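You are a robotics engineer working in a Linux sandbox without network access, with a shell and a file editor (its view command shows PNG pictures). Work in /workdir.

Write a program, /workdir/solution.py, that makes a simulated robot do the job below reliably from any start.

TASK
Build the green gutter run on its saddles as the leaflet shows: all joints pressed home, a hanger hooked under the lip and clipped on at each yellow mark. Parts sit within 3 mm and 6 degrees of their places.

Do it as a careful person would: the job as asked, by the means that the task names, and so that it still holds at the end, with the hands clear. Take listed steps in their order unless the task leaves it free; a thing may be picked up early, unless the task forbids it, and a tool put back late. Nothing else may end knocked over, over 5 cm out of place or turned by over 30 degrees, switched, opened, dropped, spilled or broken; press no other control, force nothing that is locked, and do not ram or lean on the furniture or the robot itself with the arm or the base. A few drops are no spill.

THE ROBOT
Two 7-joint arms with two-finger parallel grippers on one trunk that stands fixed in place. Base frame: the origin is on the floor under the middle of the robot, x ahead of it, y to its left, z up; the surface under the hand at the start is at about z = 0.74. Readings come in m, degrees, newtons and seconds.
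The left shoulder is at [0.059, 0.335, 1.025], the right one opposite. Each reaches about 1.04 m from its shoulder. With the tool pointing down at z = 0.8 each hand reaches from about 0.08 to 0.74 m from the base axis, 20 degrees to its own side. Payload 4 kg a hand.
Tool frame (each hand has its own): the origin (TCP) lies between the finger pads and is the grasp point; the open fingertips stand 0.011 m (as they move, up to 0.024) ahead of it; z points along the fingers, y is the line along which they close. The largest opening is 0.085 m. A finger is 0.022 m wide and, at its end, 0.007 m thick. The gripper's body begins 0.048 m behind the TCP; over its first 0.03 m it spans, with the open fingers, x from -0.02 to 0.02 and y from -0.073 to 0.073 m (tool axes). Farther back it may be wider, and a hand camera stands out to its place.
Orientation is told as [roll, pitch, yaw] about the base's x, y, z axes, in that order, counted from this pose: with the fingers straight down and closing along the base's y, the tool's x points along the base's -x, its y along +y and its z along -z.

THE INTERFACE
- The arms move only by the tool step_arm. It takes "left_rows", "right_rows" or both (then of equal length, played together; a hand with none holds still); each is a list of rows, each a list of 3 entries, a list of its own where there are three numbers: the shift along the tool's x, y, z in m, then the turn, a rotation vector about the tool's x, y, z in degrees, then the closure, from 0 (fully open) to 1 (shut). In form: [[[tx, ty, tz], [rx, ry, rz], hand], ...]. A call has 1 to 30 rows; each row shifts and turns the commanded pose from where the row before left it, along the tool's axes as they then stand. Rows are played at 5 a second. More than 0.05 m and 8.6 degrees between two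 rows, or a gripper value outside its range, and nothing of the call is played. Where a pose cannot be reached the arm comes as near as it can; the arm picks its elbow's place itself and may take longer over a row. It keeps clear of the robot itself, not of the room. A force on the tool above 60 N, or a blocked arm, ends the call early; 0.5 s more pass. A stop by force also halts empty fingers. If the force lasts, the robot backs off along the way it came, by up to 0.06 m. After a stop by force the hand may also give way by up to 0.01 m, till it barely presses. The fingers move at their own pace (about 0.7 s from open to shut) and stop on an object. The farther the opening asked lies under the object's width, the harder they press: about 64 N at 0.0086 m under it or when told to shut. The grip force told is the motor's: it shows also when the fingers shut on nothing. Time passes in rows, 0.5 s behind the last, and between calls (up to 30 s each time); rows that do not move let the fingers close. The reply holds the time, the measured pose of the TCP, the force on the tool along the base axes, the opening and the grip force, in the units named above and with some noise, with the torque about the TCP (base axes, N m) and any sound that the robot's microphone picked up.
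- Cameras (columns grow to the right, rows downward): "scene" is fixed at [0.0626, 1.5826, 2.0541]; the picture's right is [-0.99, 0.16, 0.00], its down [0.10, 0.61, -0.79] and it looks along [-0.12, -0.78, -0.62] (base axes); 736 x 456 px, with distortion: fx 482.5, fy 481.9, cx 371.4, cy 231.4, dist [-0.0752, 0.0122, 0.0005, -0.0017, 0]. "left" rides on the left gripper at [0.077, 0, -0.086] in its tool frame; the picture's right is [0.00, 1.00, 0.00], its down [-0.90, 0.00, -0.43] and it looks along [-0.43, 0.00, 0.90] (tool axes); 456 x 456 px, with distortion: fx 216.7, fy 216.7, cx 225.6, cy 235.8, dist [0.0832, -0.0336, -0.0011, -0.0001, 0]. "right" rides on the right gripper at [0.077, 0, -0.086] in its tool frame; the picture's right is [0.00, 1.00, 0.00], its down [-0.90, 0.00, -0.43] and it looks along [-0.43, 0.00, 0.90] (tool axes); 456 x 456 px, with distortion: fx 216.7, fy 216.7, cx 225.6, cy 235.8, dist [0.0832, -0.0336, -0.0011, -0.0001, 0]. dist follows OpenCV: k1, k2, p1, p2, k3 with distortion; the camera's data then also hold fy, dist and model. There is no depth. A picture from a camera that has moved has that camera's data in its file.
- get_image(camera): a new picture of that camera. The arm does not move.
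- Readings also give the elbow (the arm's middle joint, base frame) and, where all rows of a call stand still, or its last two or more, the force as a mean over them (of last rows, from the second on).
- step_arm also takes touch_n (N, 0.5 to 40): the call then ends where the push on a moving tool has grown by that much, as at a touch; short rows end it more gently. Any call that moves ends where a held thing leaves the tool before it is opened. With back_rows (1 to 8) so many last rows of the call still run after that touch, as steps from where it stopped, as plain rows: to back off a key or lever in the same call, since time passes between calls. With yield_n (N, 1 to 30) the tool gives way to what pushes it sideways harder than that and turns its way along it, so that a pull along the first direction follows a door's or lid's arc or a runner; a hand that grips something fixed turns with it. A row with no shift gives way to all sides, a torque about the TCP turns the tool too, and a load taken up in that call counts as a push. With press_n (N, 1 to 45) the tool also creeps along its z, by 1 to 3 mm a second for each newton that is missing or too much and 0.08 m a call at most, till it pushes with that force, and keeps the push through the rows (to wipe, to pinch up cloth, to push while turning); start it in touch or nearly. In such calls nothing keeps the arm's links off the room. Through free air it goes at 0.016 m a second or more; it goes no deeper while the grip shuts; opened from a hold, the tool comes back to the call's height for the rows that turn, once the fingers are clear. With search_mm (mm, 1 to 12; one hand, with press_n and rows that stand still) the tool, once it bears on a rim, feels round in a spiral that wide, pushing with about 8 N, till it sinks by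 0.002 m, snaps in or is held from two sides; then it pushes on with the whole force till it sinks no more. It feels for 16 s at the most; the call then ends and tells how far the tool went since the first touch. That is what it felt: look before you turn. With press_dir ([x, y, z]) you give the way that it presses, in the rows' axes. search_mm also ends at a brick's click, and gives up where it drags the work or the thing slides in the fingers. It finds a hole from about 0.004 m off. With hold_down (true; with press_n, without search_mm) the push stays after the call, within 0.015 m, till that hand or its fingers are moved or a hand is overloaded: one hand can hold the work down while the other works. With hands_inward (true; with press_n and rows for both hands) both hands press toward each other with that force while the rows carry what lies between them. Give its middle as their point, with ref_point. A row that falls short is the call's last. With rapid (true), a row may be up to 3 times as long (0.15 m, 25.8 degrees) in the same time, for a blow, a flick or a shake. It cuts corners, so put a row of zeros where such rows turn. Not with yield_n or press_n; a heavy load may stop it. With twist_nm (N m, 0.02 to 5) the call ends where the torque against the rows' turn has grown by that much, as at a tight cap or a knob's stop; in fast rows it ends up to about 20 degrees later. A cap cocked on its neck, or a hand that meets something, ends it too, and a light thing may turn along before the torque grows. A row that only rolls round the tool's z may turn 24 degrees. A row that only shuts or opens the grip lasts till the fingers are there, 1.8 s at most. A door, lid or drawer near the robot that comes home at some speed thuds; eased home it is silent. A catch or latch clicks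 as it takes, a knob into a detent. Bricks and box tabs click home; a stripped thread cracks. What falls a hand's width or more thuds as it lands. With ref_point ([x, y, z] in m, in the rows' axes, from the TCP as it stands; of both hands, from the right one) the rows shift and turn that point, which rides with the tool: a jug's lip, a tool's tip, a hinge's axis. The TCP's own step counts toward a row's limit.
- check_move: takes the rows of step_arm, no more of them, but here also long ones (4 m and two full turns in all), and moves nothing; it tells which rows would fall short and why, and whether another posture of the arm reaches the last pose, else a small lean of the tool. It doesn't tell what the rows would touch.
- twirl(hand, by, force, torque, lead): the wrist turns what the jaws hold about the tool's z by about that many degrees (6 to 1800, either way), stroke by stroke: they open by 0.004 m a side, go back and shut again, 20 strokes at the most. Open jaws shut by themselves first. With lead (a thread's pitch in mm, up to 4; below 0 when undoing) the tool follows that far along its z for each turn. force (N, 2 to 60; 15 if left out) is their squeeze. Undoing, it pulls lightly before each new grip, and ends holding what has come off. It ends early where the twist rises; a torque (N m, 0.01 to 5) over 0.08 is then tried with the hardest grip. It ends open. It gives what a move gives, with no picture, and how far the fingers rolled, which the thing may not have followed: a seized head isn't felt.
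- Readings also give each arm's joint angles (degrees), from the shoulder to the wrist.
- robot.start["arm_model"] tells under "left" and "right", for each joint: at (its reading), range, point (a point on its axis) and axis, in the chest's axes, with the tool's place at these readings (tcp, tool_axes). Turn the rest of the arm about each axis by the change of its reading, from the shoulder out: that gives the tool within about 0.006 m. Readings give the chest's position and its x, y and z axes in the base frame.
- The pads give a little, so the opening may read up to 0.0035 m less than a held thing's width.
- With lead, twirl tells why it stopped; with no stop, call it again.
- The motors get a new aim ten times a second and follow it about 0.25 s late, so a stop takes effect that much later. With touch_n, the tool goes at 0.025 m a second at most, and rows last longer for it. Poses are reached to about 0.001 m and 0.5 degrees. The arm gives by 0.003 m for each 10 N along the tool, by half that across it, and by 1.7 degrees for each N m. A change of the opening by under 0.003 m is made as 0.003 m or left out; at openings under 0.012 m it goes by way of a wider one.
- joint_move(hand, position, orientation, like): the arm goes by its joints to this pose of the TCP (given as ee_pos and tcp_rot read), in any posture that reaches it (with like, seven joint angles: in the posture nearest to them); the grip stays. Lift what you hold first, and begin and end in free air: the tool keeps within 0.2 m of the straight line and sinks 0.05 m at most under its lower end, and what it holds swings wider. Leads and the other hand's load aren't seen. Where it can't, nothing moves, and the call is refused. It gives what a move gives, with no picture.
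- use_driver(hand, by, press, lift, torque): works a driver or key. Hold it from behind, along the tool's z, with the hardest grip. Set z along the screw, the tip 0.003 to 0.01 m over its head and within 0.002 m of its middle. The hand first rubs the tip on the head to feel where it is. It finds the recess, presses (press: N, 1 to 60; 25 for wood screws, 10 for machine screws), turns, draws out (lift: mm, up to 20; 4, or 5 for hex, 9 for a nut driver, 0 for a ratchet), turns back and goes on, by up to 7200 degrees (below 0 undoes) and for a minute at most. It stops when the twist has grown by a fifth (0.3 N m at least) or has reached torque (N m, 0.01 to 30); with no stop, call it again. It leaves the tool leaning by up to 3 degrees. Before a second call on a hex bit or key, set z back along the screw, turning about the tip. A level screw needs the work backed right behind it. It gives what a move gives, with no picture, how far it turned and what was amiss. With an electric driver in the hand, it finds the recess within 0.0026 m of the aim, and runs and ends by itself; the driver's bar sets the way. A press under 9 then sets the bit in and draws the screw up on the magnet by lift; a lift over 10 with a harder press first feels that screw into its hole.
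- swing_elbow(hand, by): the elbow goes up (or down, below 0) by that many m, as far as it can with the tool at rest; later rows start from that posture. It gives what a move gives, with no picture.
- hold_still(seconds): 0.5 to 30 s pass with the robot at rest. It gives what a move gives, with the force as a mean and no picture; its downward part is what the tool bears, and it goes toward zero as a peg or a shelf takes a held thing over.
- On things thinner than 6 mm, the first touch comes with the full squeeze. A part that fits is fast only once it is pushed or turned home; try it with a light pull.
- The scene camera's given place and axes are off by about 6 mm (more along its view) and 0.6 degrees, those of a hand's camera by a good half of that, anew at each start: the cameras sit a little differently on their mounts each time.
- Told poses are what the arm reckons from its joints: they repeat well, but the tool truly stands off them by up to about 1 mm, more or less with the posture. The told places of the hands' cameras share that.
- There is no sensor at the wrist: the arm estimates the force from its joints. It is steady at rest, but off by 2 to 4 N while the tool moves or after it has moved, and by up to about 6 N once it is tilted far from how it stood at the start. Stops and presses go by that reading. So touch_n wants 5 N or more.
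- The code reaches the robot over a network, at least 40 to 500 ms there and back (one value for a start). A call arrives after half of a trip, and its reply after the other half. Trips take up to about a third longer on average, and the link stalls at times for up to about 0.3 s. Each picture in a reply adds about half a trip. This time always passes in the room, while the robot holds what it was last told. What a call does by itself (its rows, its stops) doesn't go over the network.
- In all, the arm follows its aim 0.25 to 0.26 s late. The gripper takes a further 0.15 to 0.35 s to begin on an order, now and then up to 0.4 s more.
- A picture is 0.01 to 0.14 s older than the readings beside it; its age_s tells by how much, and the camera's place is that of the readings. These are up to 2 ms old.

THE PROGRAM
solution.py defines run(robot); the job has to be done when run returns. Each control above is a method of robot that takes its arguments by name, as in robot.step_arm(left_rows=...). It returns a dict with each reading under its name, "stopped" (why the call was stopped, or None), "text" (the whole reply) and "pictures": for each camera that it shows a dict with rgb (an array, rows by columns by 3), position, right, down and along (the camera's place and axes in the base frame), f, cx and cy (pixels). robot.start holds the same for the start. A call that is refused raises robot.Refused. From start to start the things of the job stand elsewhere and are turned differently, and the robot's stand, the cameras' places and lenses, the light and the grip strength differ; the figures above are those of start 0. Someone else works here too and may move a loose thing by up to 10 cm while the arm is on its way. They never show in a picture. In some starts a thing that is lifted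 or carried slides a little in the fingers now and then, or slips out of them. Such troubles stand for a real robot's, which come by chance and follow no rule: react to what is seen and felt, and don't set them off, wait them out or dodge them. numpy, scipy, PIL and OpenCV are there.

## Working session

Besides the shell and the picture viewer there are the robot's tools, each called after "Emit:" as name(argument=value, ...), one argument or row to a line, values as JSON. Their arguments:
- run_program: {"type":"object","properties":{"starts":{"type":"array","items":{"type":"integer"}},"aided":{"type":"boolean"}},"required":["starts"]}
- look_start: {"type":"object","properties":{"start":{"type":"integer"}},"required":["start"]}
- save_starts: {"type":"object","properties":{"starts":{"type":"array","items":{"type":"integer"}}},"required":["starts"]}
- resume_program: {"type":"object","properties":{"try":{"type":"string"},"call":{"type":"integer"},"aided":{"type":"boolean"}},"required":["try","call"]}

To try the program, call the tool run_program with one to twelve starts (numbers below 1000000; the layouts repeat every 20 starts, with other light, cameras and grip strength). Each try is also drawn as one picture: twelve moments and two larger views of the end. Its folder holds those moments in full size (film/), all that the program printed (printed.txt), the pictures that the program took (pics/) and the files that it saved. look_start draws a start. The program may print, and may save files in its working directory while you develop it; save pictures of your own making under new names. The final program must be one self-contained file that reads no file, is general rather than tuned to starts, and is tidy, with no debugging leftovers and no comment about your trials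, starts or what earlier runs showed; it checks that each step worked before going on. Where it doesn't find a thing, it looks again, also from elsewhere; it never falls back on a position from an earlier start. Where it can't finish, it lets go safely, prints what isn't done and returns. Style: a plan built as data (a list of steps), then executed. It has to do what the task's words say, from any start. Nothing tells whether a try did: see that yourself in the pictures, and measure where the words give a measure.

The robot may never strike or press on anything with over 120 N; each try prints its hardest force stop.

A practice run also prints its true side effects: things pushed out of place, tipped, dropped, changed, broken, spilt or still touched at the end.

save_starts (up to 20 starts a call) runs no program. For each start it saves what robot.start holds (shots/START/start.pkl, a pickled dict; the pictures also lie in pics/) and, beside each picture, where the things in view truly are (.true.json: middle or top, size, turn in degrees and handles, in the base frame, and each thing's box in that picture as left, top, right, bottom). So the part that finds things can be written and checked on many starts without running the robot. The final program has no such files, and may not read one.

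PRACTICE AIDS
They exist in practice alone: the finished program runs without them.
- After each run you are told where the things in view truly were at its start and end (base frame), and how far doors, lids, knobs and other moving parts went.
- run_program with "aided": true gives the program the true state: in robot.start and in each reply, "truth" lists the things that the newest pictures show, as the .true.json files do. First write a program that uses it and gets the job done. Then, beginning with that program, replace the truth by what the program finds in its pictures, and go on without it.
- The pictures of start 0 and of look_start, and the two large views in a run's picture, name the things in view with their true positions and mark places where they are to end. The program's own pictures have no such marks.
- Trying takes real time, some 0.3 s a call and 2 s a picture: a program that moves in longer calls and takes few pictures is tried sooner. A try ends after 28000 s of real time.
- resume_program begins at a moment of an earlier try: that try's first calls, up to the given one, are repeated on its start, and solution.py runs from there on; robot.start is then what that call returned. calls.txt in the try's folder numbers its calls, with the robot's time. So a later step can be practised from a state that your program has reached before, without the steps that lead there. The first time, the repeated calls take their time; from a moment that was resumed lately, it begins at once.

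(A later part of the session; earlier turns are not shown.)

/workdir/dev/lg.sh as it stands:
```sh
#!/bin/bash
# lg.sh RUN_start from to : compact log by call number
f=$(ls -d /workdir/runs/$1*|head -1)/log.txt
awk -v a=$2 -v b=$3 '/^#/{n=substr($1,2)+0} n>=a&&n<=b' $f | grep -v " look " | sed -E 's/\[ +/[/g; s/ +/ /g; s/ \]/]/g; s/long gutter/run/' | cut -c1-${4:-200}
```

View /workdir/runs/077_start301/film.png

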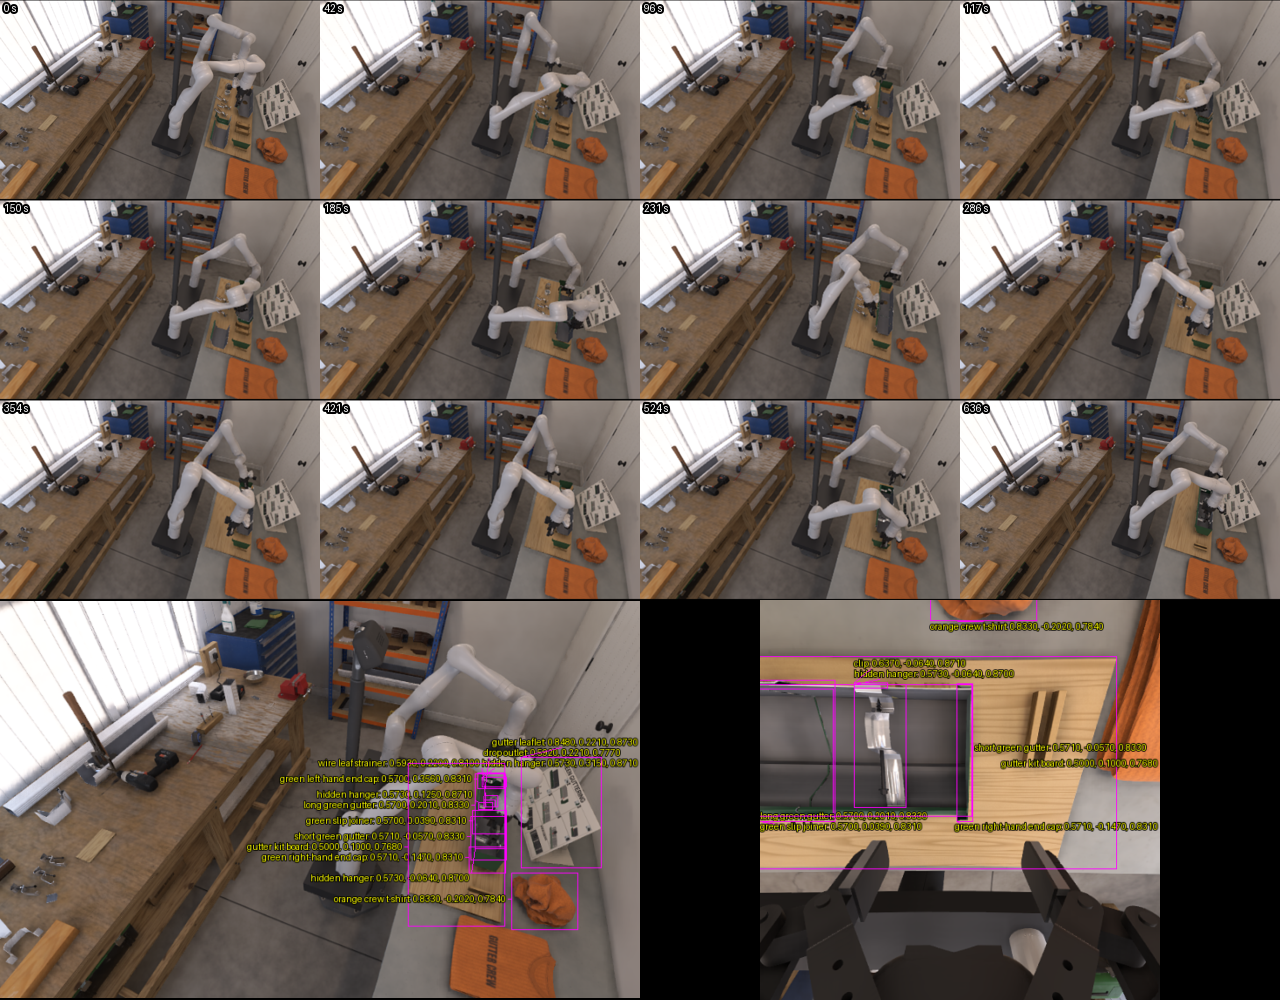

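Emit:
run_program(
  starts=[302,304,305,306,307,308,309,310,311,312],
  aided=true,
)

```text
start 302: the program ran to its end; ended at 642 s after 386 calls; force stops 0; side effects: none; picture: runs/078_start302/film.png
truly, at the start (base frame, m): long green gutter middle [0.67, 0.05, 0.833], turned -90.0 degrees; hidden hanger middle [0.507, 0.04, 0.773], turned -90.0 degrees; hidden hanger middle [0.507, -0.035, 0.773], turned -90.0 degrees; hidden hanger middle [0.507, -0.11, 0.773], turned -90.0 degrees; wire leaf strainer middle [0.482, 0.338, 0.789], turned -93.0 degrees; green slip joiner middle [0.507, -0.206, 0.799], turned 0.0 degrees; short green gutter middle [0.507, -0.38, 0.797], turned 0.0 degrees; green left-hand end cap middle [0.672, 0.318, 0.8], turned -180.0 degrees; green right-hand end cap middle [0.672, -0.415, 0.8], turned 0.0 degrees; drop outlet middle [0.58, 0.152, 0.768], turned 6.0 degrees; gutter kit board middle [0.6, -0.05, 0.768], turned -90.0 degrees
truly, at the end (base frame, m): long green gutter middle [0.673, 0.049, 0.833], turned -90.0 degrees; hidden hanger middle [0.677, 0.163, 0.871], turned -90.0 degrees; hidden hanger middle [0.676, -0.024, 0.871], turned -90.0 degrees; hidden hanger middle [0.675, -0.215, 0.87], turned -90.0 degrees; wire leaf strainer middle [0.696, 0.069, 0.81], turned -85.0 degrees; green slip joiner middle [0.673, -0.112, 0.831], turned 0.0 degrees; short green gutter middle [0.672, -0.208, 0.833], turned 0.0 degrees; green left-hand end cap middle [0.674, 0.204, 0.831], turned 180.0 degrees; green right-hand end cap middle [0.672, -0.299, 0.831], turned 0.0 degrees; drop outlet middle [0.695, 0.069, 0.777], turned 8.0 degrees; clip middle [0.739, -0.216, 0.871], turned to -1.6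 degrees (shut -6.0, open 25.0); clip middle [0.739, -0.025, 0.872], turned to -3.9 degrees (shut -6.0, open 25.0); gutter kit board middle [0.601, -0.05, 0.768], turned -90.0 degrees; orange crew t-shirt middle [0.933, -0.352, 0.784], its own corners (two of the hem, then the upper outer ends) [[1.027, -0.344, 0.743], [0.923, -0.371, 0.742], [1.014, -0.223, 0.752], [1.002, -0.412, 0.741]], the middle of its top edge [0.823, -0.32, 0.744], 12% lying open; gutter leaflet middle [1.001, 0.057, 0.873], turned -111.0 degrees
truly, parts that move: clip turns from -6 (shut) to 25 (open) degrees: -6 at the start, -6 to -6 on the way, -6 at the end; clip turns from -6 (shut) to 25 (open) degrees: -6 at the start, -6 to -6 on the way, -6 at the end; clip turns from -6 (shut) to 25 (open) degrees: -6 at the start, -6 to -6 on the way, -6 at the end; clip turns from -6 (shut) to 25 (open) degrees: -6 at the start, -6 to 1.8 on the way, -3.9 at the end; clip turns from -6 (shut) to 25 (open) degrees: -6 at the start, -6 to -6 on the way, -6 at the end; clip turns from -6 (shut) to 25 (open) degrees: -6 at the start, -6 to -6 on the way, -6 at the end; clip turns from -6 (shut) to 25 (open) degrees: -6 at the start, -6 to -6 on the way, -6 at the end; clip turns from -6 (shut) to 25 (open) degrees: -6 at the start, -6 to -6 on the way, -6 at the end
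press the joiner onto the long gutter: the joiner has slipped out of the hand
set the strainer into the outlet: the strainer has slipped out of the hand
the gutter run is built

start 304: the program ran to its end; ended at 600 s after 354 calls; force stops 0; side effects: none; picture: runs/078_start304/film.png
truly, at the start (base frame, m): long green gutter middle [0.62, 0.1, 0.833], turned -90.0 degrees; hidden hanger middle [0.457, 0.09, 0.773], turned -90.0 degrees; hidden hanger middle [0.457, 0.015, 0.773], turned -90.0 degrees; hidden hanger middle [0.457, -0.06, 0.773], turned -90.0 degrees; wire leaf strainer middle [0.628, 0.438, 0.789], turned 115.0 degrees; green slip joiner middle [0.457, -0.156, 0.799], turned 0.0 degrees; short green gutter middle [0.457, -0.33, 0.797], turned 0.0 degrees; green left-hand end cap middle [0.622, 0.368, 0.8], turned -180.0 degrees; green right-hand end cap middle [0.622, -0.365, 0.8], turned 0.0 degrees; drop outlet middle [0.481, 0.173, 0.768], turned 11.0 degrees; gutter kit board middle [0.55, 0.0, 0.768], turned -90.0 degrees
truly, at the end (base frame, m): long green gutter middle [0.62, 0.1, 0.833], turned -90.0 degrees; hidden hanger middle [0.623, 0.214, 0.871], turned -90.0 degrees; hidden hanger middle [0.623, 0.025, 0.871], turned -90.0 degrees; hidden hanger middle [0.623, -0.164, 0.87], turned -90.0 degrees; wire leaf strainer middle [0.642, 0.121, 0.81], turned 148.0 degrees; green slip joiner middle [0.621, -0.061, 0.831], turned 0.0 degrees; short green gutter middle [0.621, -0.158, 0.833], turned 0.0 degrees; green left-hand end cap middle [0.62, 0.255, 0.831], turned -180.0 degrees; green right-hand end cap middle [0.621, -0.248, 0.831], turned 0.0 degrees; drop outlet middle [0.642, 0.12,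 0.777], turned 15.0 degrees; clip middle [0.687, 0.214, 0.872], turned to -3.9 degrees (shut -6.0, open 25.0); clip middle [0.687, -0.164, 0.871], turned to -1.7 degrees (shut -6.0, open 25.0); clip middle [0.687, 0.025, 0.872], turned to -3.9 degrees (shut -6.0, open 25.0); gutter kit board middle [0.55, 0.0, 0.768], turned -90.0 degrees; orange crew t-shirt middle [0.883, -0.302, 0.784], its own corners (two of the hem, then the upper outer ends) [[0.977, -0.294, 0.743], [0.873, -0.321, 0.742], [0.964, -0.173, 0.752], [0.952, -0.362, 0.741]], the middle of its top edge [0.773, -0.27, 0.744], 12% lying open; gutter leaflet middle [0.949, 0.145, 0.873], turned -107.0 degrees
truly, parts that move: clip turns from -6 (shut) to 25 (open) degrees: -6 at the start, -6 to 2.2 on the way, -1.7 at the end; clip turns from -6 (shut) to 25 (open) degrees: -6 at the start, -6 to -6 on the way, -6 at the end; clip turns from -6 (shut) to 25 (open) degrees: -6 at the start, -6 to -6 on the way, -6 at the end; clip turns from -6 (shut) to 25 (open) degrees: -6 at the start, -6 to -6 on the way, -6 at the end; clip turns from -6 (shut) to 25 (open) degrees: -6 at the start, -6 to -6 on the way, -6 at the end; clip turns from -6 (shut) to 25 (open) degrees: -6 at the start, -6 to -6 on the way, -6 at the end; clip turns from -6 (shut) to 25 (open) degrees: -6 at the start, -6 to -6 on the way, -6 at the end; clip turns from -6 (shut) to 25 (open) degrees: -6 at the start, -6 to -6 on the way, -6 at the end
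the gutter run is built

start 305: the program ran to its end; ended at 644 s after 360 calls; force stops 0; side effects: none; picture: runs/078_start305/film.png
truly, at the start (base frame, m): long green gutter middle [0.62, 0.15, 0.833], turned -90.0 degrees; hidden hanger middle [0.475, 0.124, 0.773], turned -95.0 degrees; hidden hanger middle [0.457, 0.065, 0.773], turned -90.0 degrees; hidden hanger middle [0.457, -0.01, 0.773], turned -90.0 degrees; wire leaf strainer middle [0.48, 0.457, 0.789], turned 102.0 degrees; green slip joiner middle [0.457, -0.106, 0.799], turned 0.0 degrees; short green gutter middle [0.457, -0.28, 0.797], turned 0.0 degrees; green left-hand end cap middle [0.622, 0.418, 0.8], turned -180.0 degrees; green right-hand end cap middle [0.622, -0.315, 0.8], turned 0.0 degrees; drop outlet middle [0.461, 0.305, 0.768], turned -46.0 degrees; gutter kit board middle [0.55, 0.05, 0.768], turned -90.0 degrees
truly, at the end (base frame, m): long green gutter middle [0.621, 0.15, 0.833], turned -90.0 degrees; hidden hanger middle [0.623, 0.076, 0.871], turned -90.0 degrees; hidden hanger middle [0.624, 0.264, 0.871], turned -90.0 degrees; hidden hanger middle [0.623, -0.115, 0.87], turned -90.0 degrees; wire leaf strainer middle [0.642, 0.17, 0.81], turned 101.0 degrees; green slip joiner middle [0.621, -0.011, 0.831], turned 0.0 degrees; short green gutter middle [0.621, -0.108, 0.833], turned 0.0 degrees; green left-hand end cap middle [0.621, 0.305, 0.831], turned 180.0 degrees; green right-hand end cap middle [0.621, -0.198, 0.831], turned 0.0 degrees; drop outlet middle [0.642, 0.17, 0.777], turned -49.0 degrees; clip middle [0.687, 0.264, 0.872], turned to -3.9 degrees (shut -6.0, open 25.0); clip middle [0.687, -0.115, 0.871], turned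 to -1.7 degrees (shut -6.0, open 25.0); clip middle [0.687, 0.076, 0.872], turned to -3.9 degrees (shut -6.0, open 25.0); gutter kit board middle [0.55, 0.05, 0.768], turned -90.0 degrees; orange crew t-shirt middle [0.883, -0.252, 0.784], its own corners (two of the hem, then the upper outer ends) [[0.977, -0.244, 0.743], [0.873, -0.271, 0.742], [0.964, -0.123, 0.752], [0.952, -0.312, 0.741]], the middle of its top edge [0.773, -0.22, 0.744], 12% lying open; gutter leaflet middle [0.978, 0.191, 0.873], turned -97.0 degrees
truly, parts that move: clip turns from -6 (shut) to 25 (open) degrees: -6 at the start, -6 to -6 on the way, -6 at the end; clip turns from -6 (shut) to 25 (open) degrees: -6 at the start, -6 to -6 on the way, -6 at the end; clip turns from -6 (shut) to 25 (open) degrees: -6 at the start, -6 to -6 on the way, -6 at the end; clip turns from -6 (shut) to 25 (open) degrees: -6 at the start, -6 to 2.7 on the way, -1.7 at the end; clip turns from -6 (shut) to 25 (open) degrees: -6 at the start, -6 to -6 on the way, -6 at the end; clip turns from -6 (shut) to 25 (open) degrees: -1.6 at the start, -1.6 to -1.6 on the way, -1.6 at the end; clip turns from -6 (shut) to 25 (open) degrees: -6 at the start, -6 to -6 on the way, -6 at the end; clip turns from -6 (shut) to 25 (open) degrees: -6 at the start, -6 to -6 on the way, -6 at the end
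the gutter run is built

start 306: the program ran to its end; ended at 299 s after 136 calls; force stops 0; side effects: run hanger is still touched; picture: runs/078_start306/film.png
truly, at the start (base frame, m): long green gutter middle [0.571, 0.1, 0.833], turned -90.0 degrees; hidden hanger middle [0.423, 0.09, 0.773], turned -132.0 degrees; hidden hanger middle [0.407, 0.015, 0.773], turned -90.0 degrees; hidden hanger middle [0.407, -0.06, 0.773], turned -90.0 degrees; wire leaf strainer middle [0.334, 0.194, 0.789], turned 83.0 degrees; green slip joiner middle [0.407, -0.156, 0.799], turned 0.0 degrees; short green gutter middle [0.407, -0.33, 0.797], turned 0.0 degrees; green left-hand end cap middle [0.572, 0.367, 0.8], turned -180.0 degrees; green right-hand end cap middle [0.572, -0.365, 0.8], turned 0.0 degrees; drop outlet middle [0.466, 0.181, 0.768], turned 89.0 degrees; clip middle [0.471, 0.048, 0.774], turned to -6.0 degrees (shut -6.0, open 25.0); gutter kit board middle [0.5, 0.0, 0.768], turned -90.0 degrees
truly, at the end (base frame, m): long green gutter middle [0.425, 0.1, 0.856], turned -95.0 degrees; hidden hanger middle [0.42, 0.092, 0.773], turned -128.0 degrees; hidden hanger middle [0.406, -0.168, 0.845], turned -90.0 degrees; wire leaf strainer middle [0.334, 0.194, 0.789], turned 83.0 degrees; green slip joiner middle [0.413, -0.053, 0.808], turned -6.0 degrees; short green gutter middle [0.404, -0.156, 0.809], turned 0.0 degrees; green left-hand end cap middle [0.572, 0.367, 0.8], turned -180.0 degrees; green right-hand end cap middle [0.572, -0.366, 0.8], turned 0.0 degrees; drop outlet middle [0.467, 0.181, 0.768], turned 89.0 degrees; clip middle [0.47, -0.168, 0.845], turned to -4.1 degrees (shut -6.0, open 25.0); gutter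 kit board middle [0.5, 0.0, 0.768], turned -90.0 degrees; gutter leaflet middle [0.834, 0.168, 0.873], turned -80.0 degrees; orange crew t-shirt middle [0.833, -0.303, 0.784], its own corners (two of the hem, then the upper outer ends) [[0.927, -0.295, 0.743], [0.823, -0.322, 0.742], [0.914, -0.174, 0.752], [0.902, -0.362, 0.741]], the middle of its top edge [0.723, -0.271, 0.744], 12% lying open
truly, parts that move: clip turns from -6 (shut) to 25 (open) degrees: -6 at the start, -6 to 2.6 on the way, -4.1 at the end; clip turns from -6 (shut) to 25 (open) degrees: -6 at the start, -6 to -6 on the way, -6 at the end; clip turns from -6 (shut) to 25 (open) degrees: -6 at the start, -6 to -6 on the way, -6 at the end; clip turns from -6 (shut) to 25 (open) degrees: -6 at the start, -6 to -6 on the way, -6 at the end; clip turns from -6 (shut) to 25 (open) degrees: -6 at the start, -6 to -6 on the way, -6 at the end; clip turns from -6 (shut) to 25 (open) degrees: -6 at the start, -6 to -6 on the way, -6 at the end; clip turns from -6 (shut) to 25 (open) degrees: -6 at the start, -6 to -6 on the way, -6 at the end; clip turns from -6 (shut) to 25 (open) degrees: -6 at the start, -6 to -6 on the way, -6 at the end
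hook and clip on hanger 1: the hanger does not clip on
hook and clip on hanger 1: the right hand does not reach its place
hook and clip on hanger 1: a joint has come apart
hook and clip on hanger 1: the right hand does not reach its place
hook and clip on hanger 1: the right hand does not reach its place
not done: hook and clip on hanger 1; hook and clip on hanger 2; hook and clip on hanger 3; press the outlet into its hole; set the strainer into the outlet; press on the left cap; press on the right cap; set the run in its place on the saddles

start 307: the program ran to its end; ended at 653 s after 387 calls; force stops 0; side effects: none; picture: runs/078_start307/film.png
truly, at the start (base frame, m): long green gutter middle [0.521, 0.25, 0.833], turned -90.0 degrees; hidden hanger middle [0.357, 0.24, 0.773], turned -90.0 degrees; hidden hanger middle [0.357, 0.165, 0.773], turned -90.0 degrees; hidden hanger middle [0.357, 0.09, 0.773], turned -90.0 degrees; wire leaf strainer middle [0.346, 0.547, 0.789], turned 92.0 degrees; green slip joiner middle [0.357, -0.006, 0.799], turned 0.0 degrees; short green gutter middle [0.357, -0.18, 0.797], turned 0.0 degrees; green left-hand end cap middle [0.522, 0.517, 0.8], turned -180.0 degrees; green right-hand end cap middle [0.522, -0.215, 0.8], turned 0.0 degrees; drop outlet middle [0.354, 0.314, 0.768], turned 157.0 degrees
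truly, at the end (base frame, m): long green gutter middle [0.52, 0.25, 0.833], turned -90.0 degrees; hidden hanger middle [0.523, 0.364, 0.871], turned -90.0 degrees; hidden hanger middle [0.523, 0.173, 0.871], turned -90.0 degrees; hidden hanger middle [0.523, -0.015, 0.87], turned -90.0 degrees; wire leaf strainer middle [0.544, 0.27, 0.81], turned 96.0 degrees; green slip joiner middle [0.52, 0.088, 0.831], turned 0.0 degrees; short green gutter middle [0.52, -0.008, 0.833], turned 0.0 degrees; green left-hand end cap middle [0.52, 0.405, 0.831], turned 180.0 degrees; green right-hand end cap middle [0.52, -0.098, 0.831], turned 0.0 degrees; drop outlet middle [0.542, 0.27, 0.777], turned 119.0 degrees; clip middle [0.587, 0.364, 0.872], turned to -3.9 degrees (shut -6.0, open 25.0); clip middle [0.587, -0.015, 0.871], turned to -1.5 degrees (shut -6.0, open 25.0); clip middle [0.587, 0.173, 0.872], turned to -3.9 degrees (shut -6.0, open 25.0); gutter kit board middle [0.45, 0.149, 0.768], turned -90.0 degrees; orange crew t-shirt middle [0.783, -0.153, 0.784], its own corners (two of the hem, then the upper outer ends) [[0.877, -0.145, 0.743], [0.773, -0.172, 0.742], [0.864, -0.024, 0.752], [0.852, -0.212, 0.741]], the middle of its top edge [0.673, -0.121, 0.744], 12% lying open; gutter leaflet middle [0.872, 0.326, 0.873], turned -101.0 degrees
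truly, parts that move: clip turns from -6 (shut) to 25 (open) degrees: -6 at the start, -6 to -6 on the way, -6 at the end; clip turns from -6 (shut) to 25 (open) degrees: -6 at the start, -6 to -6 on the way, -6 at the end; clip turns from -6 (shut) to 25 (open) degrees: -6 at the start, -6 to -6 on the way, -6 at the end; clip turns from -6 (shut) to 25 (open) degrees: -6 at the start, -6 to 2.2 on the way, -1.5 at the end; clip turns from -6 (shut) to 25 (open) degrees: -6 at the start, -6 to -6 on the way, -6 at the end; clip turns from -6 (shut) to 25 (open) degrees: -6 at the start, -6 to -6 on the way, -6 at the end; clip turns from -6 (shut) to 25 (open) degrees: -6 at the start, -6 to -6 on the way, -6 at the end; clip turns from -6 (shut) to 25 (open) degrees: -6 at the start, -6 to -6 on the way, -6 at the end
the gutter run is built

start 308: the program ran to its end; ended at 629 s after 371 calls; force stops 0; side effects: none; picture: runs/078_start308/film.png
truly, at the start (base frame, m): long green gutter middle [0.62, 0.05, 0.833], turned -90.0 degrees; hidden hanger middle [0.457, 0.04, 0.773], turned -90.0 degrees; hidden hanger middle [0.457, -0.035, 0.773], turned -90.0 degrees; hidden hanger middle [0.457, -0.11, 0.773], turned -90.0 degrees; wire leaf strainer middle [0.407, 0.221, 0.789], turned 11.0 degrees; green slip joiner middle [0.457, -0.206, 0.799], turned 0.0 degrees; short green gutter middle [0.457, -0.38, 0.797], turned 0.0 degrees; green left-hand end cap middle [0.622, 0.318, 0.8], turned -180.0 degrees; green right-hand end cap middle [0.622, -0.415, 0.8], turned 0.0 degrees; drop outlet middle [0.414, 0.117, 0.768], turned -32.0 degrees; gutter kit board middle [0.55, -0.05, 0.768], turned -90.0 degrees
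truly, at the end (base frame, m): long green gutter middle [0.621, 0.051, 0.833], turned -90.0 degrees; hidden hanger middle [0.623, -0.024, 0.871], turned -90.0 degrees; hidden hanger middle [0.623, 0.165, 0.871], turned -90.0 degrees; hidden hanger middle [0.623, -0.215, 0.87], turned -90.0 degrees; wire leaf strainer middle [0.643, 0.07, 0.81], turned 10.0 degrees; green slip joiner middle [0.62, -0.111, 0.831], turned 0.0 degrees; short green gutter middle [0.621, -0.207, 0.833], turned 0.0 degrees; green left-hand end cap middle [0.62, 0.206, 0.831], turned -180.0 degrees; green right-hand end cap middle [0.621, -0.297, 0.831], turned 0.0 degrees; drop outlet middle [0.642, 0.071, 0.777], turned -36.0 degrees; clip middle [0.687, 0.165, 0.872], turned to -3.9 degrees (shut -6.0, open 25.0); clip middle [0.687, -0.215, 0.871], turned to -1.9 degrees (shut -6.0, open 25.0); clip middle [0.687, -0.024, 0.872], turned to -3.9 degrees (shut -6.0, open 25.0); gutter kit board middle [0.55, -0.05, 0.768], turned -90.0 degrees; orange crew t-shirt middle [0.883, -0.352, 0.784], its own corners (two of the hem, then the upper outer ends) [[0.977, -0.344, 0.743], [0.873, -0.371, 0.742], [0.964, -0.223, 0.752], [0.952, -0.412, 0.741]], the middle of its top edge [0.773, -0.32, 0.744], 12% lying open; gutter leaflet middle [0.927, 0.175, 0.873], turned -74.0 degrees
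truly, parts that move: clip turns from -6 (shut) to 25 (open) degrees: -6 at the start, -6 to -6 on the way, -6 at the end; clip turns from -6 (shut) to 25 (open) degrees: -6 at the start, -6 to -6 on the way, -6 at the end; clip turns from -6 (shut) to 25 (open) degrees: -6 at the start, -6 to -6 on the way, -6 at the end; clip turns from -6 (shut) to 25 (open) degrees: -6 at the start, -6 to -6 on the way, -6 at the end; clip turns from -6 (shut) to 25 (open) degrees: -6 at the start, -6 to -6 on the way, -6 at the end; clip turns from -6 (shut) to 25 (open) degrees: -6 at the start, -6 to -6 on the way, -6 at the end; clip turns from -6 (shut) to 25 (open) degrees: -6 at the start, -6 to -6 on the way, -6 at the end; clip turns from -6 (shut) to 25 (open) degrees: -6 at the start, -6 to 2.4 on the way, -1.9 at the end
the gutter run is built

start 309: the program ran to its end; ended at 643 s after 364 calls; force stops 0; side effects: none; picture: runs/078_start309/film.png
truly, at the start (base frame, m): long green gutter middle [0.62, 0.2, 0.833], turned -90.0 degrees; hidden hanger middle [0.457, 0.19, 0.773], turned -90.0 degrees; hidden hanger middle [0.457, 0.115, 0.773], turned -90.0 degrees; hidden hanger middle [0.457, 0.04, 0.773], turned -90.0 degrees; wire leaf strainer middle [0.623, 0.521, 0.789], turned -8.0 degrees; green slip joiner middle [0.457, -0.056, 0.799], turned 0.0 degrees; short green gutter middle [0.457, -0.23, 0.797], turned 0.0 degrees; green left-hand end cap middle [0.622, 0.468, 0.8], turned -180.0 degrees; green right-hand end cap middle [0.622, -0.265, 0.8], turned 0.0 degrees; drop outlet middle [0.511, 0.254, 0.768], turned 170.0 degrees; gutter kit board middle [0.55, 0.1, 0.768], turned -90.0 degrees
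truly, at the end (base frame, m): long green gutter middle [0.62, 0.2, 0.833], turned -90.0 degrees; hidden hanger middle [0.623, 0.126, 0.871], turned -90.0 degrees; hidden hanger middle [0.623, 0.315, 0.871], turned -90.0 degrees; hidden hanger middle [0.623, -0.065, 0.87], turned -90.0 degrees; wire leaf strainer middle [0.641, 0.221, 0.81], turned -84.0 degrees; green slip joiner middle [0.62, 0.039, 0.831], turned 0.0 degrees; short green gutter middle [0.621, -0.057, 0.833], turned 0.0 degrees; green left-hand end cap middle [0.62, 0.356, 0.831], turned -180.0 degrees; green right-hand end cap middle [0.621, -0.147, 0.831], turned 0.0 degrees; drop outlet middle [0.642, 0.22, 0.777], turned 172.0 degrees; clip middle [0.687, 0.315, 0.872], turned to -3.9 degrees (shut -6.0, open 25.0); clip middle [0.687, -0.065, 0.871], turned to -1.7 degrees (shut -6.0, open 25.0); clip middle [0.687, 0.126, 0.872], turned to -3.9 degrees (shut -6.0, open 25.0); gutter kit board middle [0.55, 0.1, 0.768], turned -90.0 degrees; gutter leaflet middle [0.89, 0.304, 0.873], turned -81.0 degrees; orange crew t-shirt middle [0.883, -0.202, 0.784], its own corners (two of the hem, then the upper outer ends) [[0.977, -0.194, 0.743], [0.873, -0.221, 0.742], [0.964, -0.073, 0.752], [0.952, -0.262, 0.741]], the middle of its top edge [0.773, -0.17, 0.744], 12% lying open
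truly, parts that move: clip turns from -6 (shut) to 25 (open) degrees: -6 at the start, -6 to -6 on the way, -6 at the end; clip turns from -6 (shut) to 25 (open) degrees: -6 at the start, -6 to -6 on the way, -6 at the end; clip turns from -6 (shut) to 25 (open) degrees: -6 at the start, -6 to -6 on the way, -6 at the end; clip turns from -6 (shut) to 25 (open) degrees: -6 at the start, -6 to 2.4 on the way, -1.7 at the end; clip turns from -6 (shut) to 25 (open) degrees: -6 at the start, -6 to -6 on the way, -6 at the end; clip turns from -6 (shut) to 25 (open) degrees: -6 at the start, -6 to -6 on the way, -6 at the end; clip turns from -6 (shut) to 25 (open) degrees: -1.6 at the start, -1.6 to -1.6 on the way, -1.6 at the end; clip turns from -6 (shut) to 25 (open) degrees: -6 at the start, -6 to -6 on the way, -6 at the end
the gutter run is built

start 310: the program ran to its end; ended at 583 s after 350 calls; force stops 0; side effects: none; picture: runs/078_start310/film.png
truly, at the start (base frame, m): long green gutter middle [0.521, 0.1, 0.833], turned -90.0 degrees; hidden hanger middle [0.357, 0.09, 0.773], turned -90.0 degrees; hidden hanger middle [0.357, 0.015, 0.773], turned -90.0 degrees; hidden hanger middle [0.337, -0.061, 0.773], turned -113.0 degrees; wire leaf strainer middle [0.502, 0.423, 0.789], turned -177.0 degrees; green slip joiner middle [0.357, -0.156, 0.799], turned 0.0 degrees; short green gutter middle [0.357, -0.33, 0.797], turned 0.0 degrees; green left-hand end cap middle [0.522, 0.367, 0.8], turned -180.0 degrees; green right-hand end cap middle [0.522, -0.365, 0.8], turned 0.0 degrees; drop outlet middle [0.34, 0.226, 0.768], turned 133.0 degrees; clip middle [0.42, 0.09, 0.774], turned to -6.0 degrees (shut -6.0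, open 25.0); gutter kit board middle [0.45, 0.0, 0.768], turned -90.0 degrees
truly, at the end (base frame, m): long green gutter middle [0.521, 0.101, 0.833], turned -90.0 degrees; hidden hanger middle [0.523, 0.215, 0.871], turned -90.0 degrees; hidden hanger middle [0.523, 0.026, 0.871], turned -90.0 degrees; hidden hanger middle [0.523, -0.163, 0.87], turned -90.0 degrees; wire leaf strainer middle [0.543, 0.121, 0.81], turned -117.0 degrees; green slip joiner middle [0.521, -0.061, 0.831], turned 0.0 degrees; short green gutter middle [0.521, -0.157, 0.833], turned 0.0 degrees; green left-hand end cap middle [0.521, 0.256, 0.831], turned -180.0 degrees; green right-hand end cap middle [0.521, -0.247, 0.831], turned 0.0 degrees; drop outlet middle [0.542, 0.121, 0.777], turned 108.0 degrees; clip middle [0.587, 0.215, 0.872], turned to -3.9 degrees (shut -6.0, open 25.0); clip middle [0.587, -0.163, 0.871], turned to -1.9 degrees (shut -6.0, open 25.0); clip middle [0.587, 0.026, 0.872], turned to -3.9 degrees (shut -6.0, open 25.0); gutter kit board middle [0.45, 0.0, 0.768], turned -90.0 degrees; orange crew t-shirt middle [0.783, -0.303, 0.784], its own corners (two of the hem, then the upper outer ends) [[0.877, -0.295, 0.743], [0.773, -0.322, 0.742], [0.864, -0.174, 0.752], [0.852, -0.362, 0.741]], the middle of its top edge [0.673, -0.271, 0.744], 12% lying open; gutter leaflet middle [0.858, 0.217, 0.873], turned -109.0 degrees
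truly, parts that move: clip turns from -6 (shut) to 25 (open) degrees: -6 at the start, -6 to 1.9 on the way, -1.9 at the end; clip turns from -6 (shut) to 25 (open) degrees: -6 at the start, -6 to -6 on the way, -6 at the end; clip turns from -6 (shut) to 25 (open) degrees: -6 at the start, -6 to -6 on the way, -6 at the end; clip turns from -6 (shut) to 25 (open) degrees: -6 at the start, -6 to -6 on the way, -6 at the end; clip turns from -6 (shut) to 25 (open) degrees: -6 at the start, -6 to -6 on the way, -6 at the end; clip turns from -6 (shut) to 25 (open) degrees: -1.8 at the start, -1.9 to -1.8 on the way, -1.9 at the end; clip turns from -6 (shut) to 25 (open) degrees: -6 at the start, -6 to -6 on the way, -6 at the end; clip turns from -6 (shut) to 25 (open) degrees: -6 at the start, -6 to -6 on the way, -6 at the end
the gutter run is built

start 311: the program did not end by itself; ended at 59 s after 23 calls; force stops 0; side effects: none; picture: runs/078_start311/film.png
truly, at the start (base frame, m): long green gutter middle [0.52, 0.1, 0.833], turned -90.0 degrees; hidden hanger middle [0.357, 0.09, 0.773], turned -90.0 degrees; hidden hanger middle [0.333, 0.013, 0.773], turned -62.0 degrees; hidden hanger middle [0.357, -0.06, 0.773], turned -90.0 degrees; wire leaf strainer middle [0.284, 0.31, 0.789], turned 24.0 degrees; green slip joiner middle [0.357, -0.156, 0.799], turned 0.0 degrees; short green gutter middle [0.357, -0.33, 0.797], turned 0.0 degrees; green left-hand end cap middle [0.522, 0.368, 0.8], turned -180.0 degrees; green right-hand end cap middle [0.522, -0.365, 0.8], turned 0.0 degrees; drop outlet middle [0.322, 0.199, 0.768], turned 122.0 degrees; clip middle [0.389, 0.042, 0.774], turned to -6.0 degrees (shut -6.0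, open 25.0); clip middle [0.42, -0.06, 0.774], turned to -6.0 degrees (shut -6.0, open 25.0); orange crew t-shirt middle [0.783, -0.302, 0.784], its own corners (two of the hem, then the upper outer ends) [[0.877, -0.294, 0.743], [0.773, -0.321, 0.742], [0.864, -0.173, 0.752], [0.852, -0.362, 0.741]], the middle of its top edge [0.673, -0.27, 0.744], 12% lying open; gutter kit board middle [0.45, 0.0, 0.768], turned -90.0 degrees
truly, at the end (base frame, m): long green gutter middle [0.52, 0.1, 0.833], turned -90.0 degrees; hidden hanger middle [0.357, 0.09, 0.773], turned -90.0 degrees; hidden hanger middle [0.333, 0.013, 0.773], turned -62.0 degrees; hidden hanger middle [0.357, -0.06, 0.773], turned -90.0 degrees; wire leaf strainer middle [0.284, 0.31, 0.789], turned 24.0 degrees; green slip joiner middle [0.357, -0.156, 0.799], turned 0.0 degrees; short green gutter middle [0.357, -0.33, 0.797], turned 0.0 degrees; green left-hand end cap middle [0.522, 0.368, 0.8], turned -180.0 degrees; green right-hand end cap middle [0.522, -0.365, 0.8], turned 0.0 degrees; drop outlet middle [0.322, 0.199, 0.768], turned 122.0 degrees; clip middle [0.42, -0.06, 0.774], turned to -6.0 degrees (shut -6.0, open 25.0); clip middle [0.42, 0.09, 0.774], turned to -6.0 degrees (shut -6.0, open 25.0); gutter kit board middle [0.45, 0.0, 0.768], turned -90.0 degrees; clip middle [0.389, 0.042, 0.774], turned to -6.0 degrees (shut -6.0, open 25.0); orange crew t-shirt middle [0.783, -0.302, 0.784], its own corners (two of the hem, then the upper outer ends) [[0.877, -0.294, 0.743], [0.773, -0.321, 0.742], [0.864, -0.173, 0.752], [0.852, -0.362, 0.741]], the middle of its top edge [0.673, -0.27, 0.744], 12% lying open; gutter leaflet middle [0.806, 0.102, 0.873], turned -85.0 degrees
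truly, parts that move: clip turns from -6 (shut) to 25 (open) degrees: -6 at the start, -6 to -6 on the way, -6 at the end; clip turns from -6 (shut) to 25 (open) degrees: -6 at the start, -6 to -6 on the way, -6 at the end; clip turns from -6 (shut) to 25 (open) degrees: -6 at the start, -6 to -6 on the way, -6 at the end; clip turns from -6 (shut) to 25 (open) degrees: -6 at the start, -6 to -6 on the way, -6 at the end

start 312: the program ran to its end; ended at 660 s after 358 calls; force stops 0; side effects: none; picture: runs/078_start312/film.png
truly, at the start (base frame, m): long green gutter middle [0.67, 0.05, 0.833], turned -90.0 degrees; hidden hanger middle [0.507, 0.04, 0.773], turned -90.0 degrees; hidden hanger middle [0.507, -0.035, 0.773], turned -90.0 degrees; hidden hanger middle [0.507, -0.11, 0.773], turned -90.0 degrees; wire leaf strainer middle [0.711, 0.392, 0.789], turned -5.0 degrees; green slip joiner middle [0.507, -0.206, 0.799], turned 0.0 degrees; short green gutter middle [0.507, -0.38, 0.797], turned 0.0 degrees; green left-hand end cap middle [0.672, 0.318, 0.8], turned -180.0 degrees; green right-hand end cap middle [0.672, -0.415, 0.8], turned 0.0 degrees; drop outlet middle [0.497, 0.11, 0.768], turned 126.0 degrees; gutter kit board middle [0.6, -0.05, 0.768], turned -90.0 degrees
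truly, at the end (base frame, m): long green gutter middle [0.671, 0.05, 0.833], turned -90.0 degrees; hidden hanger middle [0.674, 0.164, 0.871], turned -90.0 degrees; hidden hanger middle [0.674, -0.025, 0.871], turned -90.0 degrees; hidden hanger middle [0.673, -0.217, 0.87], turned -90.0 degrees; wire leaf strainer middle [0.692, 0.07, 0.81], turned 27.0 degrees; green slip joiner middle [0.671, -0.111, 0.831], turned 0.0 degrees; short green gutter middle [0.671, -0.208, 0.833], turned 0.0 degrees; green left-hand end cap middle [0.671, 0.205, 0.831], turned 180.0 degrees; green right-hand end cap middle [0.67, -0.298, 0.831], turned 0.0 degrees; drop outlet middle [0.693, 0.07, 0.777], turned 123.0 degrees; clip middle [0.737, -0.217, 0.871], turned to -1.7 degrees (shut -6.0, open 25.0); clip middle [0.737, -0.025, 0.872], turned to -3.9 degrees (shut -6.0, open 25.0); gutter kit board middle [0.6, -0.05, 0.768], turned -90.0 degrees; gutter leaflet middle [0.939, 0.117, 0.873], turned -95.0 degrees; orange crew t-shirt middle [0.933, -0.352, 0.784], its own corners (two of the hem, then the upper outer ends) [[1.027, -0.344, 0.743], [0.923, -0.371, 0.742], [1.014, -0.223, 0.752], [1.002, -0.412, 0.741]], the middle of its top edge [0.823, -0.32, 0.744], 12% lying open
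truly, parts that move: clip turns from -6 (shut) to 25 (open) degrees: -6 at the start, -6 to -6 on the way, -6 at the end; clip turns from -6 (shut) to 25 (open) degrees: -6 at the start, -6 to -6 on the way, -6 at the end; clip turns from -6 (shut) to 25 (open) degrees: -6 at the start, -6 to -6 on the way, -6 at the end; clip turns from -6 (shut) to 25 (open) degrees: -6 at the start, -6 to -6 on the way, -6 at the end; clip turns from -6 (shut) to 25 (open) degrees: -6 at the start, -6 to -6 on the way, -6 at the end; clip turns from -6 (shut) to 25 (open) degrees: -6 at the start, -6 to -6 on the way, -6 at the end; clip turns from -6 (shut) to 25 (open) degrees: -6 at the start, -6 to -6 on the way, -6 at the end; clip turns from -6 (shut) to 25 (open) degrees: -6 at the start, -6 to -6 on the way, -6 at the end
the gutter run is built
```

```bash
cd /workdir; ls -la runs/078_start311 | head -40; cat runs/078_start311/printed.txt; tail -12 runs/078_start311/log.txt | cut -c1-200; tail -3 runs/078_start311/calls.txt | cut -c1-300; free -m; df -h /workdir | tail -1
```

```text
total 5748
drwxr-xr-x   4 agent agent    4096 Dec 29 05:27 .
drwxr-xr-x 124 agent agent    4096 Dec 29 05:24 ..
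-rw-r--r--   1 agent agent     445 Jan  1  1970 calls.txt
drwxr-xr-x   2 agent agent    4096 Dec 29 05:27 film
-rw-r--r--   1 agent agent 1287569 Jan  1  1970 film.png
-rw-r--r--   1 agent agent    1487 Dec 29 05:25 joints.txt
-rw-r--r--   1 agent agent    2119 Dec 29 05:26 log.txt
drwxr-xr-x   2 agent agent    4096 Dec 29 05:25 pics
-rw-r--r--   1 agent agent       0 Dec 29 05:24 printed.txt
-rw-r--r--   1 agent agent  105463 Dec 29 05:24 solution.py
-rw-r--r--   1 agent agent  311771 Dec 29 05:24 v004.pkl
-rw-r--r--   1 agent agent  316543 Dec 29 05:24 v005.pkl
-rw-r--r--   1 agent agent  316008 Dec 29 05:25 v007.pkl
-rw-r--r--   1 agent agent  341879 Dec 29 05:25 v008.pkl
-rw-r--r--   1 agent agent  288529 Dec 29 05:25 v010.pkl
-rw-r--r--   1 agent agent  298509 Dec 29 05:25 v011.pkl
-rw-r--r--   1 agent agent  312575 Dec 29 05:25 v013.pkl
-rw-r--r--   1 agent agent  337631 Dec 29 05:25 v014.pkl
-rw-r--r--   1 agent agent  328044 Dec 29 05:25 v016.pkl
-rw-r--r--   1 agent agent  328534 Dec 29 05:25 v017.pkl
-rw-r--r--   1 agent agent  289058 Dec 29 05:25 v019.pkl
-rw-r--r--   1 agent agent  297841 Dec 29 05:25 v020.pkl
-rw-r--r--   1 agent agent  321484 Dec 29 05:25 v022.pkl
-rw-r--r--   1 agent agent  337193 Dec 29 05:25 v023.pkl
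#17 look right
#18 [54] L[-104.6   38.9  157.5][  0.1  11.8 180.4] F[ 0  0 -1] w85.3 d0.2 R[-179.6 -401.1  148. ][  0.1 -12.1 179.8] F[ 0  1 -1] w85.3 d1.0  
#19 look left
#20 look right
#21 [58] L[-110.8  151.   121.5][-25.   0.  90.] F[-1 -1  0] w85.3 d0.7 R[ -85.6 -288.5  126.2][-24.9   0.   89.9] F[-1  0  1] w85.3 d1.2  
#22 look left
#23 look right
     fit 0.73 n3500  long gutter [ 1.4  0.4 43.8] [-0.  -0.  -0.1] moved[0.8 0.1 0. ] err[ 1.4  0.4 -1.2] y-90.0 t0
     fit 0.70 n2131  board [-69.7 -99.7 -20.4] [-0. -0. -0.] moved[0.2 0.1 0. ] 
     fit 0.80 n1371  long gutter [ 1.2  0.4 43.8] [-0.  -0.  -0.1] moved[-0.2 -0.   0. ] err[ 1.2  0.4 -1.2] y-90.0 t0
     fit 0.49 n278  left cap [  2.9 267.2  11.1] [-1.8 -0.2  0.1] moved[-0.3 -0.3  0.9] err[ 0.9 -0.8 -0.9] y-180.0 t92
     fit 0.71 n226  right cap [   2.4 -464.2   10.2] [-0.7 -0.3  0.3] moved[-0.2  1.4  0.1] err[ 0.4  0.8 -1.8] y0.0 t90
21 58.4 s step_arm
22 58.5 s get_image
23 58.8 s get_image
               total        used        free      shared  buff/cache   available
Mem:            3984         380        3235          13         600        3604
Swap:              0           0           0
/dev/vda        252G  4.1G   78G   5% /
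```

```bash
cd /workdir && dev/lg.sh 078_start306 94 136 175
```

```text
#94 [224] R[-169.4 -161.9 35.9][-0.1 -15.1 180.] F[1 -2 -1] w85.0 d0.6 
 fit 0.78 n200 hanger [-162.1 -161.8 -16.5] [0. -0.1 -0.2] moved[0. -0.1 -0.] err[0.9 -1.8 -1.5] y-90.0 t1
#96 [226] R[-169.4 -161.9 35.9][-0.1 -15.2 180.] F[0 -2 -1] w40.3 d0.0 
#97 [228] R[-168.4 -161.8 33.9][-0.1 -15.2 180.] F[0 -2 -1] w40.3 d0.5 
#98 [230] R[-157.6 -162.3 -7.9][0.3 -14.9 179.8] F[0 -1 -1] w40.3 d1.0 
#99 [232] R[-157.5 -162.3 -7.8][0.3 -14.9 179.8] F[0 0 -2] w22.0 d0.9 
#101 [237] R[17.9 -265.8 159.7][0.1 -44.8 179.7] F[3 -2 -2] w22.0 d1.5 
 follow 0.86 [0.6 -0.7 -0.1] hanger [17.6 -265.7 149.3] [0.3 -29.8 -0.4] err[0.6 -0.7 -0.7] y-90.0 t30
 fit 0.63 n44 run [4.1 -0.6 44.1] [0. 0. 0.1] moved[0.5 -0.5 -0.] err[1.1 -2.6 -0.9] y-90.0 t0
#103 [239] R[18.6 -265.2 160.6][0.1 -44.9 180.5] F[3 -2 -2] w22.0 d0.5 
#104 [241] R[12.4 -265.3 115.1][0.1 -44.9 179.9] F[0 -1 0] w22.0 d0.2 
 follow 0.86 [-0.5 0.1 0.] hanger [12.2 -265.3 105.2] [0.2 -29.9 -0.1] err[1.2 -0.3 -0.8] y-90.0 t30
 fit 0.36 n37 run [4.1 -0.3 44.1] [0. 0. 0.1] moved[-0. 0.3 -0.] err[1.1 -2.3 -0.9] y-90.0 t0
#106 [243] R[12.4 -265.4 115.2][0.1 -44.9 180.] F[0 -1 0] w22.0 d0.7 
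#107 [244] R[12.8 -264.9 114.4][-0.3 -45. 180.1] F[0 0 0] w22.0 d0.5 
#108 [246] R[-3.3 -265.1 116.][-0.2 -45. 180.1] F[0 0 1] w22.0 d0.5 
 follow 0.86 [0.5 0.3 0.] hanger [-3.2 -265.2 105.7] [-0.3 -30.1 0.2] err[0.8 -0.2 -1.3] y-90.0 t30
 fit 0.33 n38 run [3.4 -0.6 44.1] [0. 0. -0.1] moved[-0.7 -0.3 -0.] err[1.4 -1.6 -0.9] y-90.0 t0
#110 [249] R[-0.2 -265.2 104.8][-0.1 -29.9 179.9] F[0 1 1] w22.0 d0.7 
 follow 0.88 [-0.3 0.1 0.] hanger [-2.7 -265.2 95.1] [-0. -15. -0.1] err[0.3 -0.2 -0.9] y-90.0 t15
 fit 0.48 n58 run [2.6 -0.9 44.1] [0. 0. -0.3] moved[-0.8 -0.3 0.] err[1.6 -1.9 -0.9] y-90.0 t2
#112 [251] R[-1.4 -265.9 104.9][-0.2 -30.1 179.9] F[0 1 1] w22.0 d0.8 
#113 [253] R[3.7 -265.5 98.3][-0.3 -22.8 179.9] F[-1 1 2] w22.0 d0.8 
#114 [255] R[8. -265.4 96.2][-0.2 -19.5 180.] F[-5 0 6] w22.0 d3.2 
#115 [256] R[10.4 -265.1 94.5][-0. -15.8 180.2] F[-6 0 12] w22.0 d5.9 
--- press_down ['right', 30, 5] real 573
#116 [258] R[10.4 -265.1 94.3][-0. -15.6 180.2] F[-8 0 20] w22.0 d10.7 
#117 [259] R[10.4 -265.1 94.2][-0. -15.5 180.2] F[-10 0 27] w22.0 d15.6 
#118 [260] R[10.6 -264.9 93.9][0.1 -15.6 180.2] F[-13 -1 35] w22.0 d20.3 
#119 [262] R[10.9 -266.7 94.1][0.1 -15.4 180.2] F[-2 3 3] w22.0 d1.8 
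 follow 0.86 [0.1 -0.1 0.] hanger [6. -266.7 85.3] [-0. -0.5 0.2] err[1. -0.7 -0.7] y-90.0 t4
 fit 0.41 n86 run [3.8 -1.9 44.1] [0. 0. 0.1] moved[1.2 -1. 0.] err[1.8 -1.9 -0.9] y-90.0 t0
!!! put_hanger Trouble the hanger does not clip on
--- recover [] real 588
#121 [270] R[16.6 -267.2 140.7][-0.7 -45.1 180.5] F[0 -1 -3] w22.0 d2.6 
#122 [272] R[18.8 -266.5 160.6][-0. -45.1 180.5] F[0 0 -4] w22.0 d1.3 
#123 [273] L[11.5 184.5 138.1][-0.6 -0.1 89.4] F[0 1 0] w85.3 d0.9 R[18.8 -266.4 160.6][-0. -45.1 180.5] F[0 0 -4] w22.0 d0.1 
--- put_down ['right'] real 614
--- set_down ['right'] real 614
#124 [278] R[-155.7 -268.3 64.1][1.9 -16.1 179.6] F[-2 -5 36] w22.0 d17.3 
!!! set_down Trouble the right hand does not reach its place
!!! put_down Trouble the right hand does not reach its place
!!! recover Trouble the right hand does not reach its place
--- recover [] real 625
#125 [280] R[-155.6 -268.1 63.8][1.9 -16. 179.5] F[-1 -4 36] w22.0 d0.4 
#126 [282] L[11.4 184.5 138.1][-0.6 -0.1 89.4] F[0 0 0] w85.3 d0.1 R[-158. -268. 121.3][0.3 -14.8 179.9] F[-1 1 0] w22.0 d17.2 
--- put_down ['right'] real 635
--- set_down ['right'] real 635
#127 [284] R[-158. -268.6 53.9][0.2 -15.4 179.9] F[-2 2 14] w22.0 d6.9 heard: pop
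!!! set_down Trouble a joint has come apart
!!! put_down Trouble a joint has come apart
!!! recover Trouble a joint has come apart
--- recover [] real 640
#128 [285] R[-157.9 -268.8 53.9][0.2 -15.4 179.9] F[-3 1 15] w22.0 d0.2 
#129 [287] L[11.4 184.5 138.][-0.6 -0.1 89.4] F[-1 0 1] w85.3 d0.2 R[-159.1 -269.4 131.3][-0.3 -15. 180.1] F[-2 1 0] w22.0 d7.2 
--- put_down ['right'] real 647
--- set_down ['right'] real 647
#130 [289] R[-158.1 -269.2 63.1][0.5 -15.6 179.8] F[-6 -5 38] w22.0 d15.9 
!!! set_down Trouble the right hand does not reach its place
!!! put_down Trouble the right hand does not reach its place
!!! recover Trouble the right hand does not reach its place
--- recover [] real 652
#131 [290] R[-158. -269.1 63.][0.7 -15.5 179.8] F[-6 -4 37] w22.0 d0.2 
#132 [292] L[11.4 184.5 138.1][-0.6 -0.1 89.4] F[-1 -1 1] w85.3 d0.1 R[-158.8 -269.1 123.][-0.1 -14.7 180.] F[-2 1 0] w22.0 d15.4 
--- put_down ['right'] real 659
--- set_down ['right'] real 659
#133 [294] R[-157.8 -268. 63.3][0.9 -15.7 179.8] F[-5 -5 38] w22.0 d16.2 
!!! set_down Trouble the right hand does not reach its place
!!! put_down Trouble the right hand does not reach its place
!!! recover Trouble the right hand does not reach its place
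#134 [295] R[-157.7 -267.9 63.2][0.9 -15.7 179.8] F[-5 -5 38] w22.0 d0.2 
#135 [297] L[11.4 184.5 138.1][-0.6 -0.1 89.4] F[-1 -1 1] w85.3 d0.0 R[-159. -268.8 122.5][-0.1 -15.2 180.] F[-2 1 0] w22.0 d15.9 
--- put_down ['right'] real 670
--- set_down ['right'] real 670
#136 [299] R[-158.3 -268.5 62.9][1.1 -15.4 179.8] F[-8 -5 39] w22.0 d15.7 
!!! set_down Trouble the right hand does not reach its place
!!! put_down Trouble the right hand does not reach its place
```

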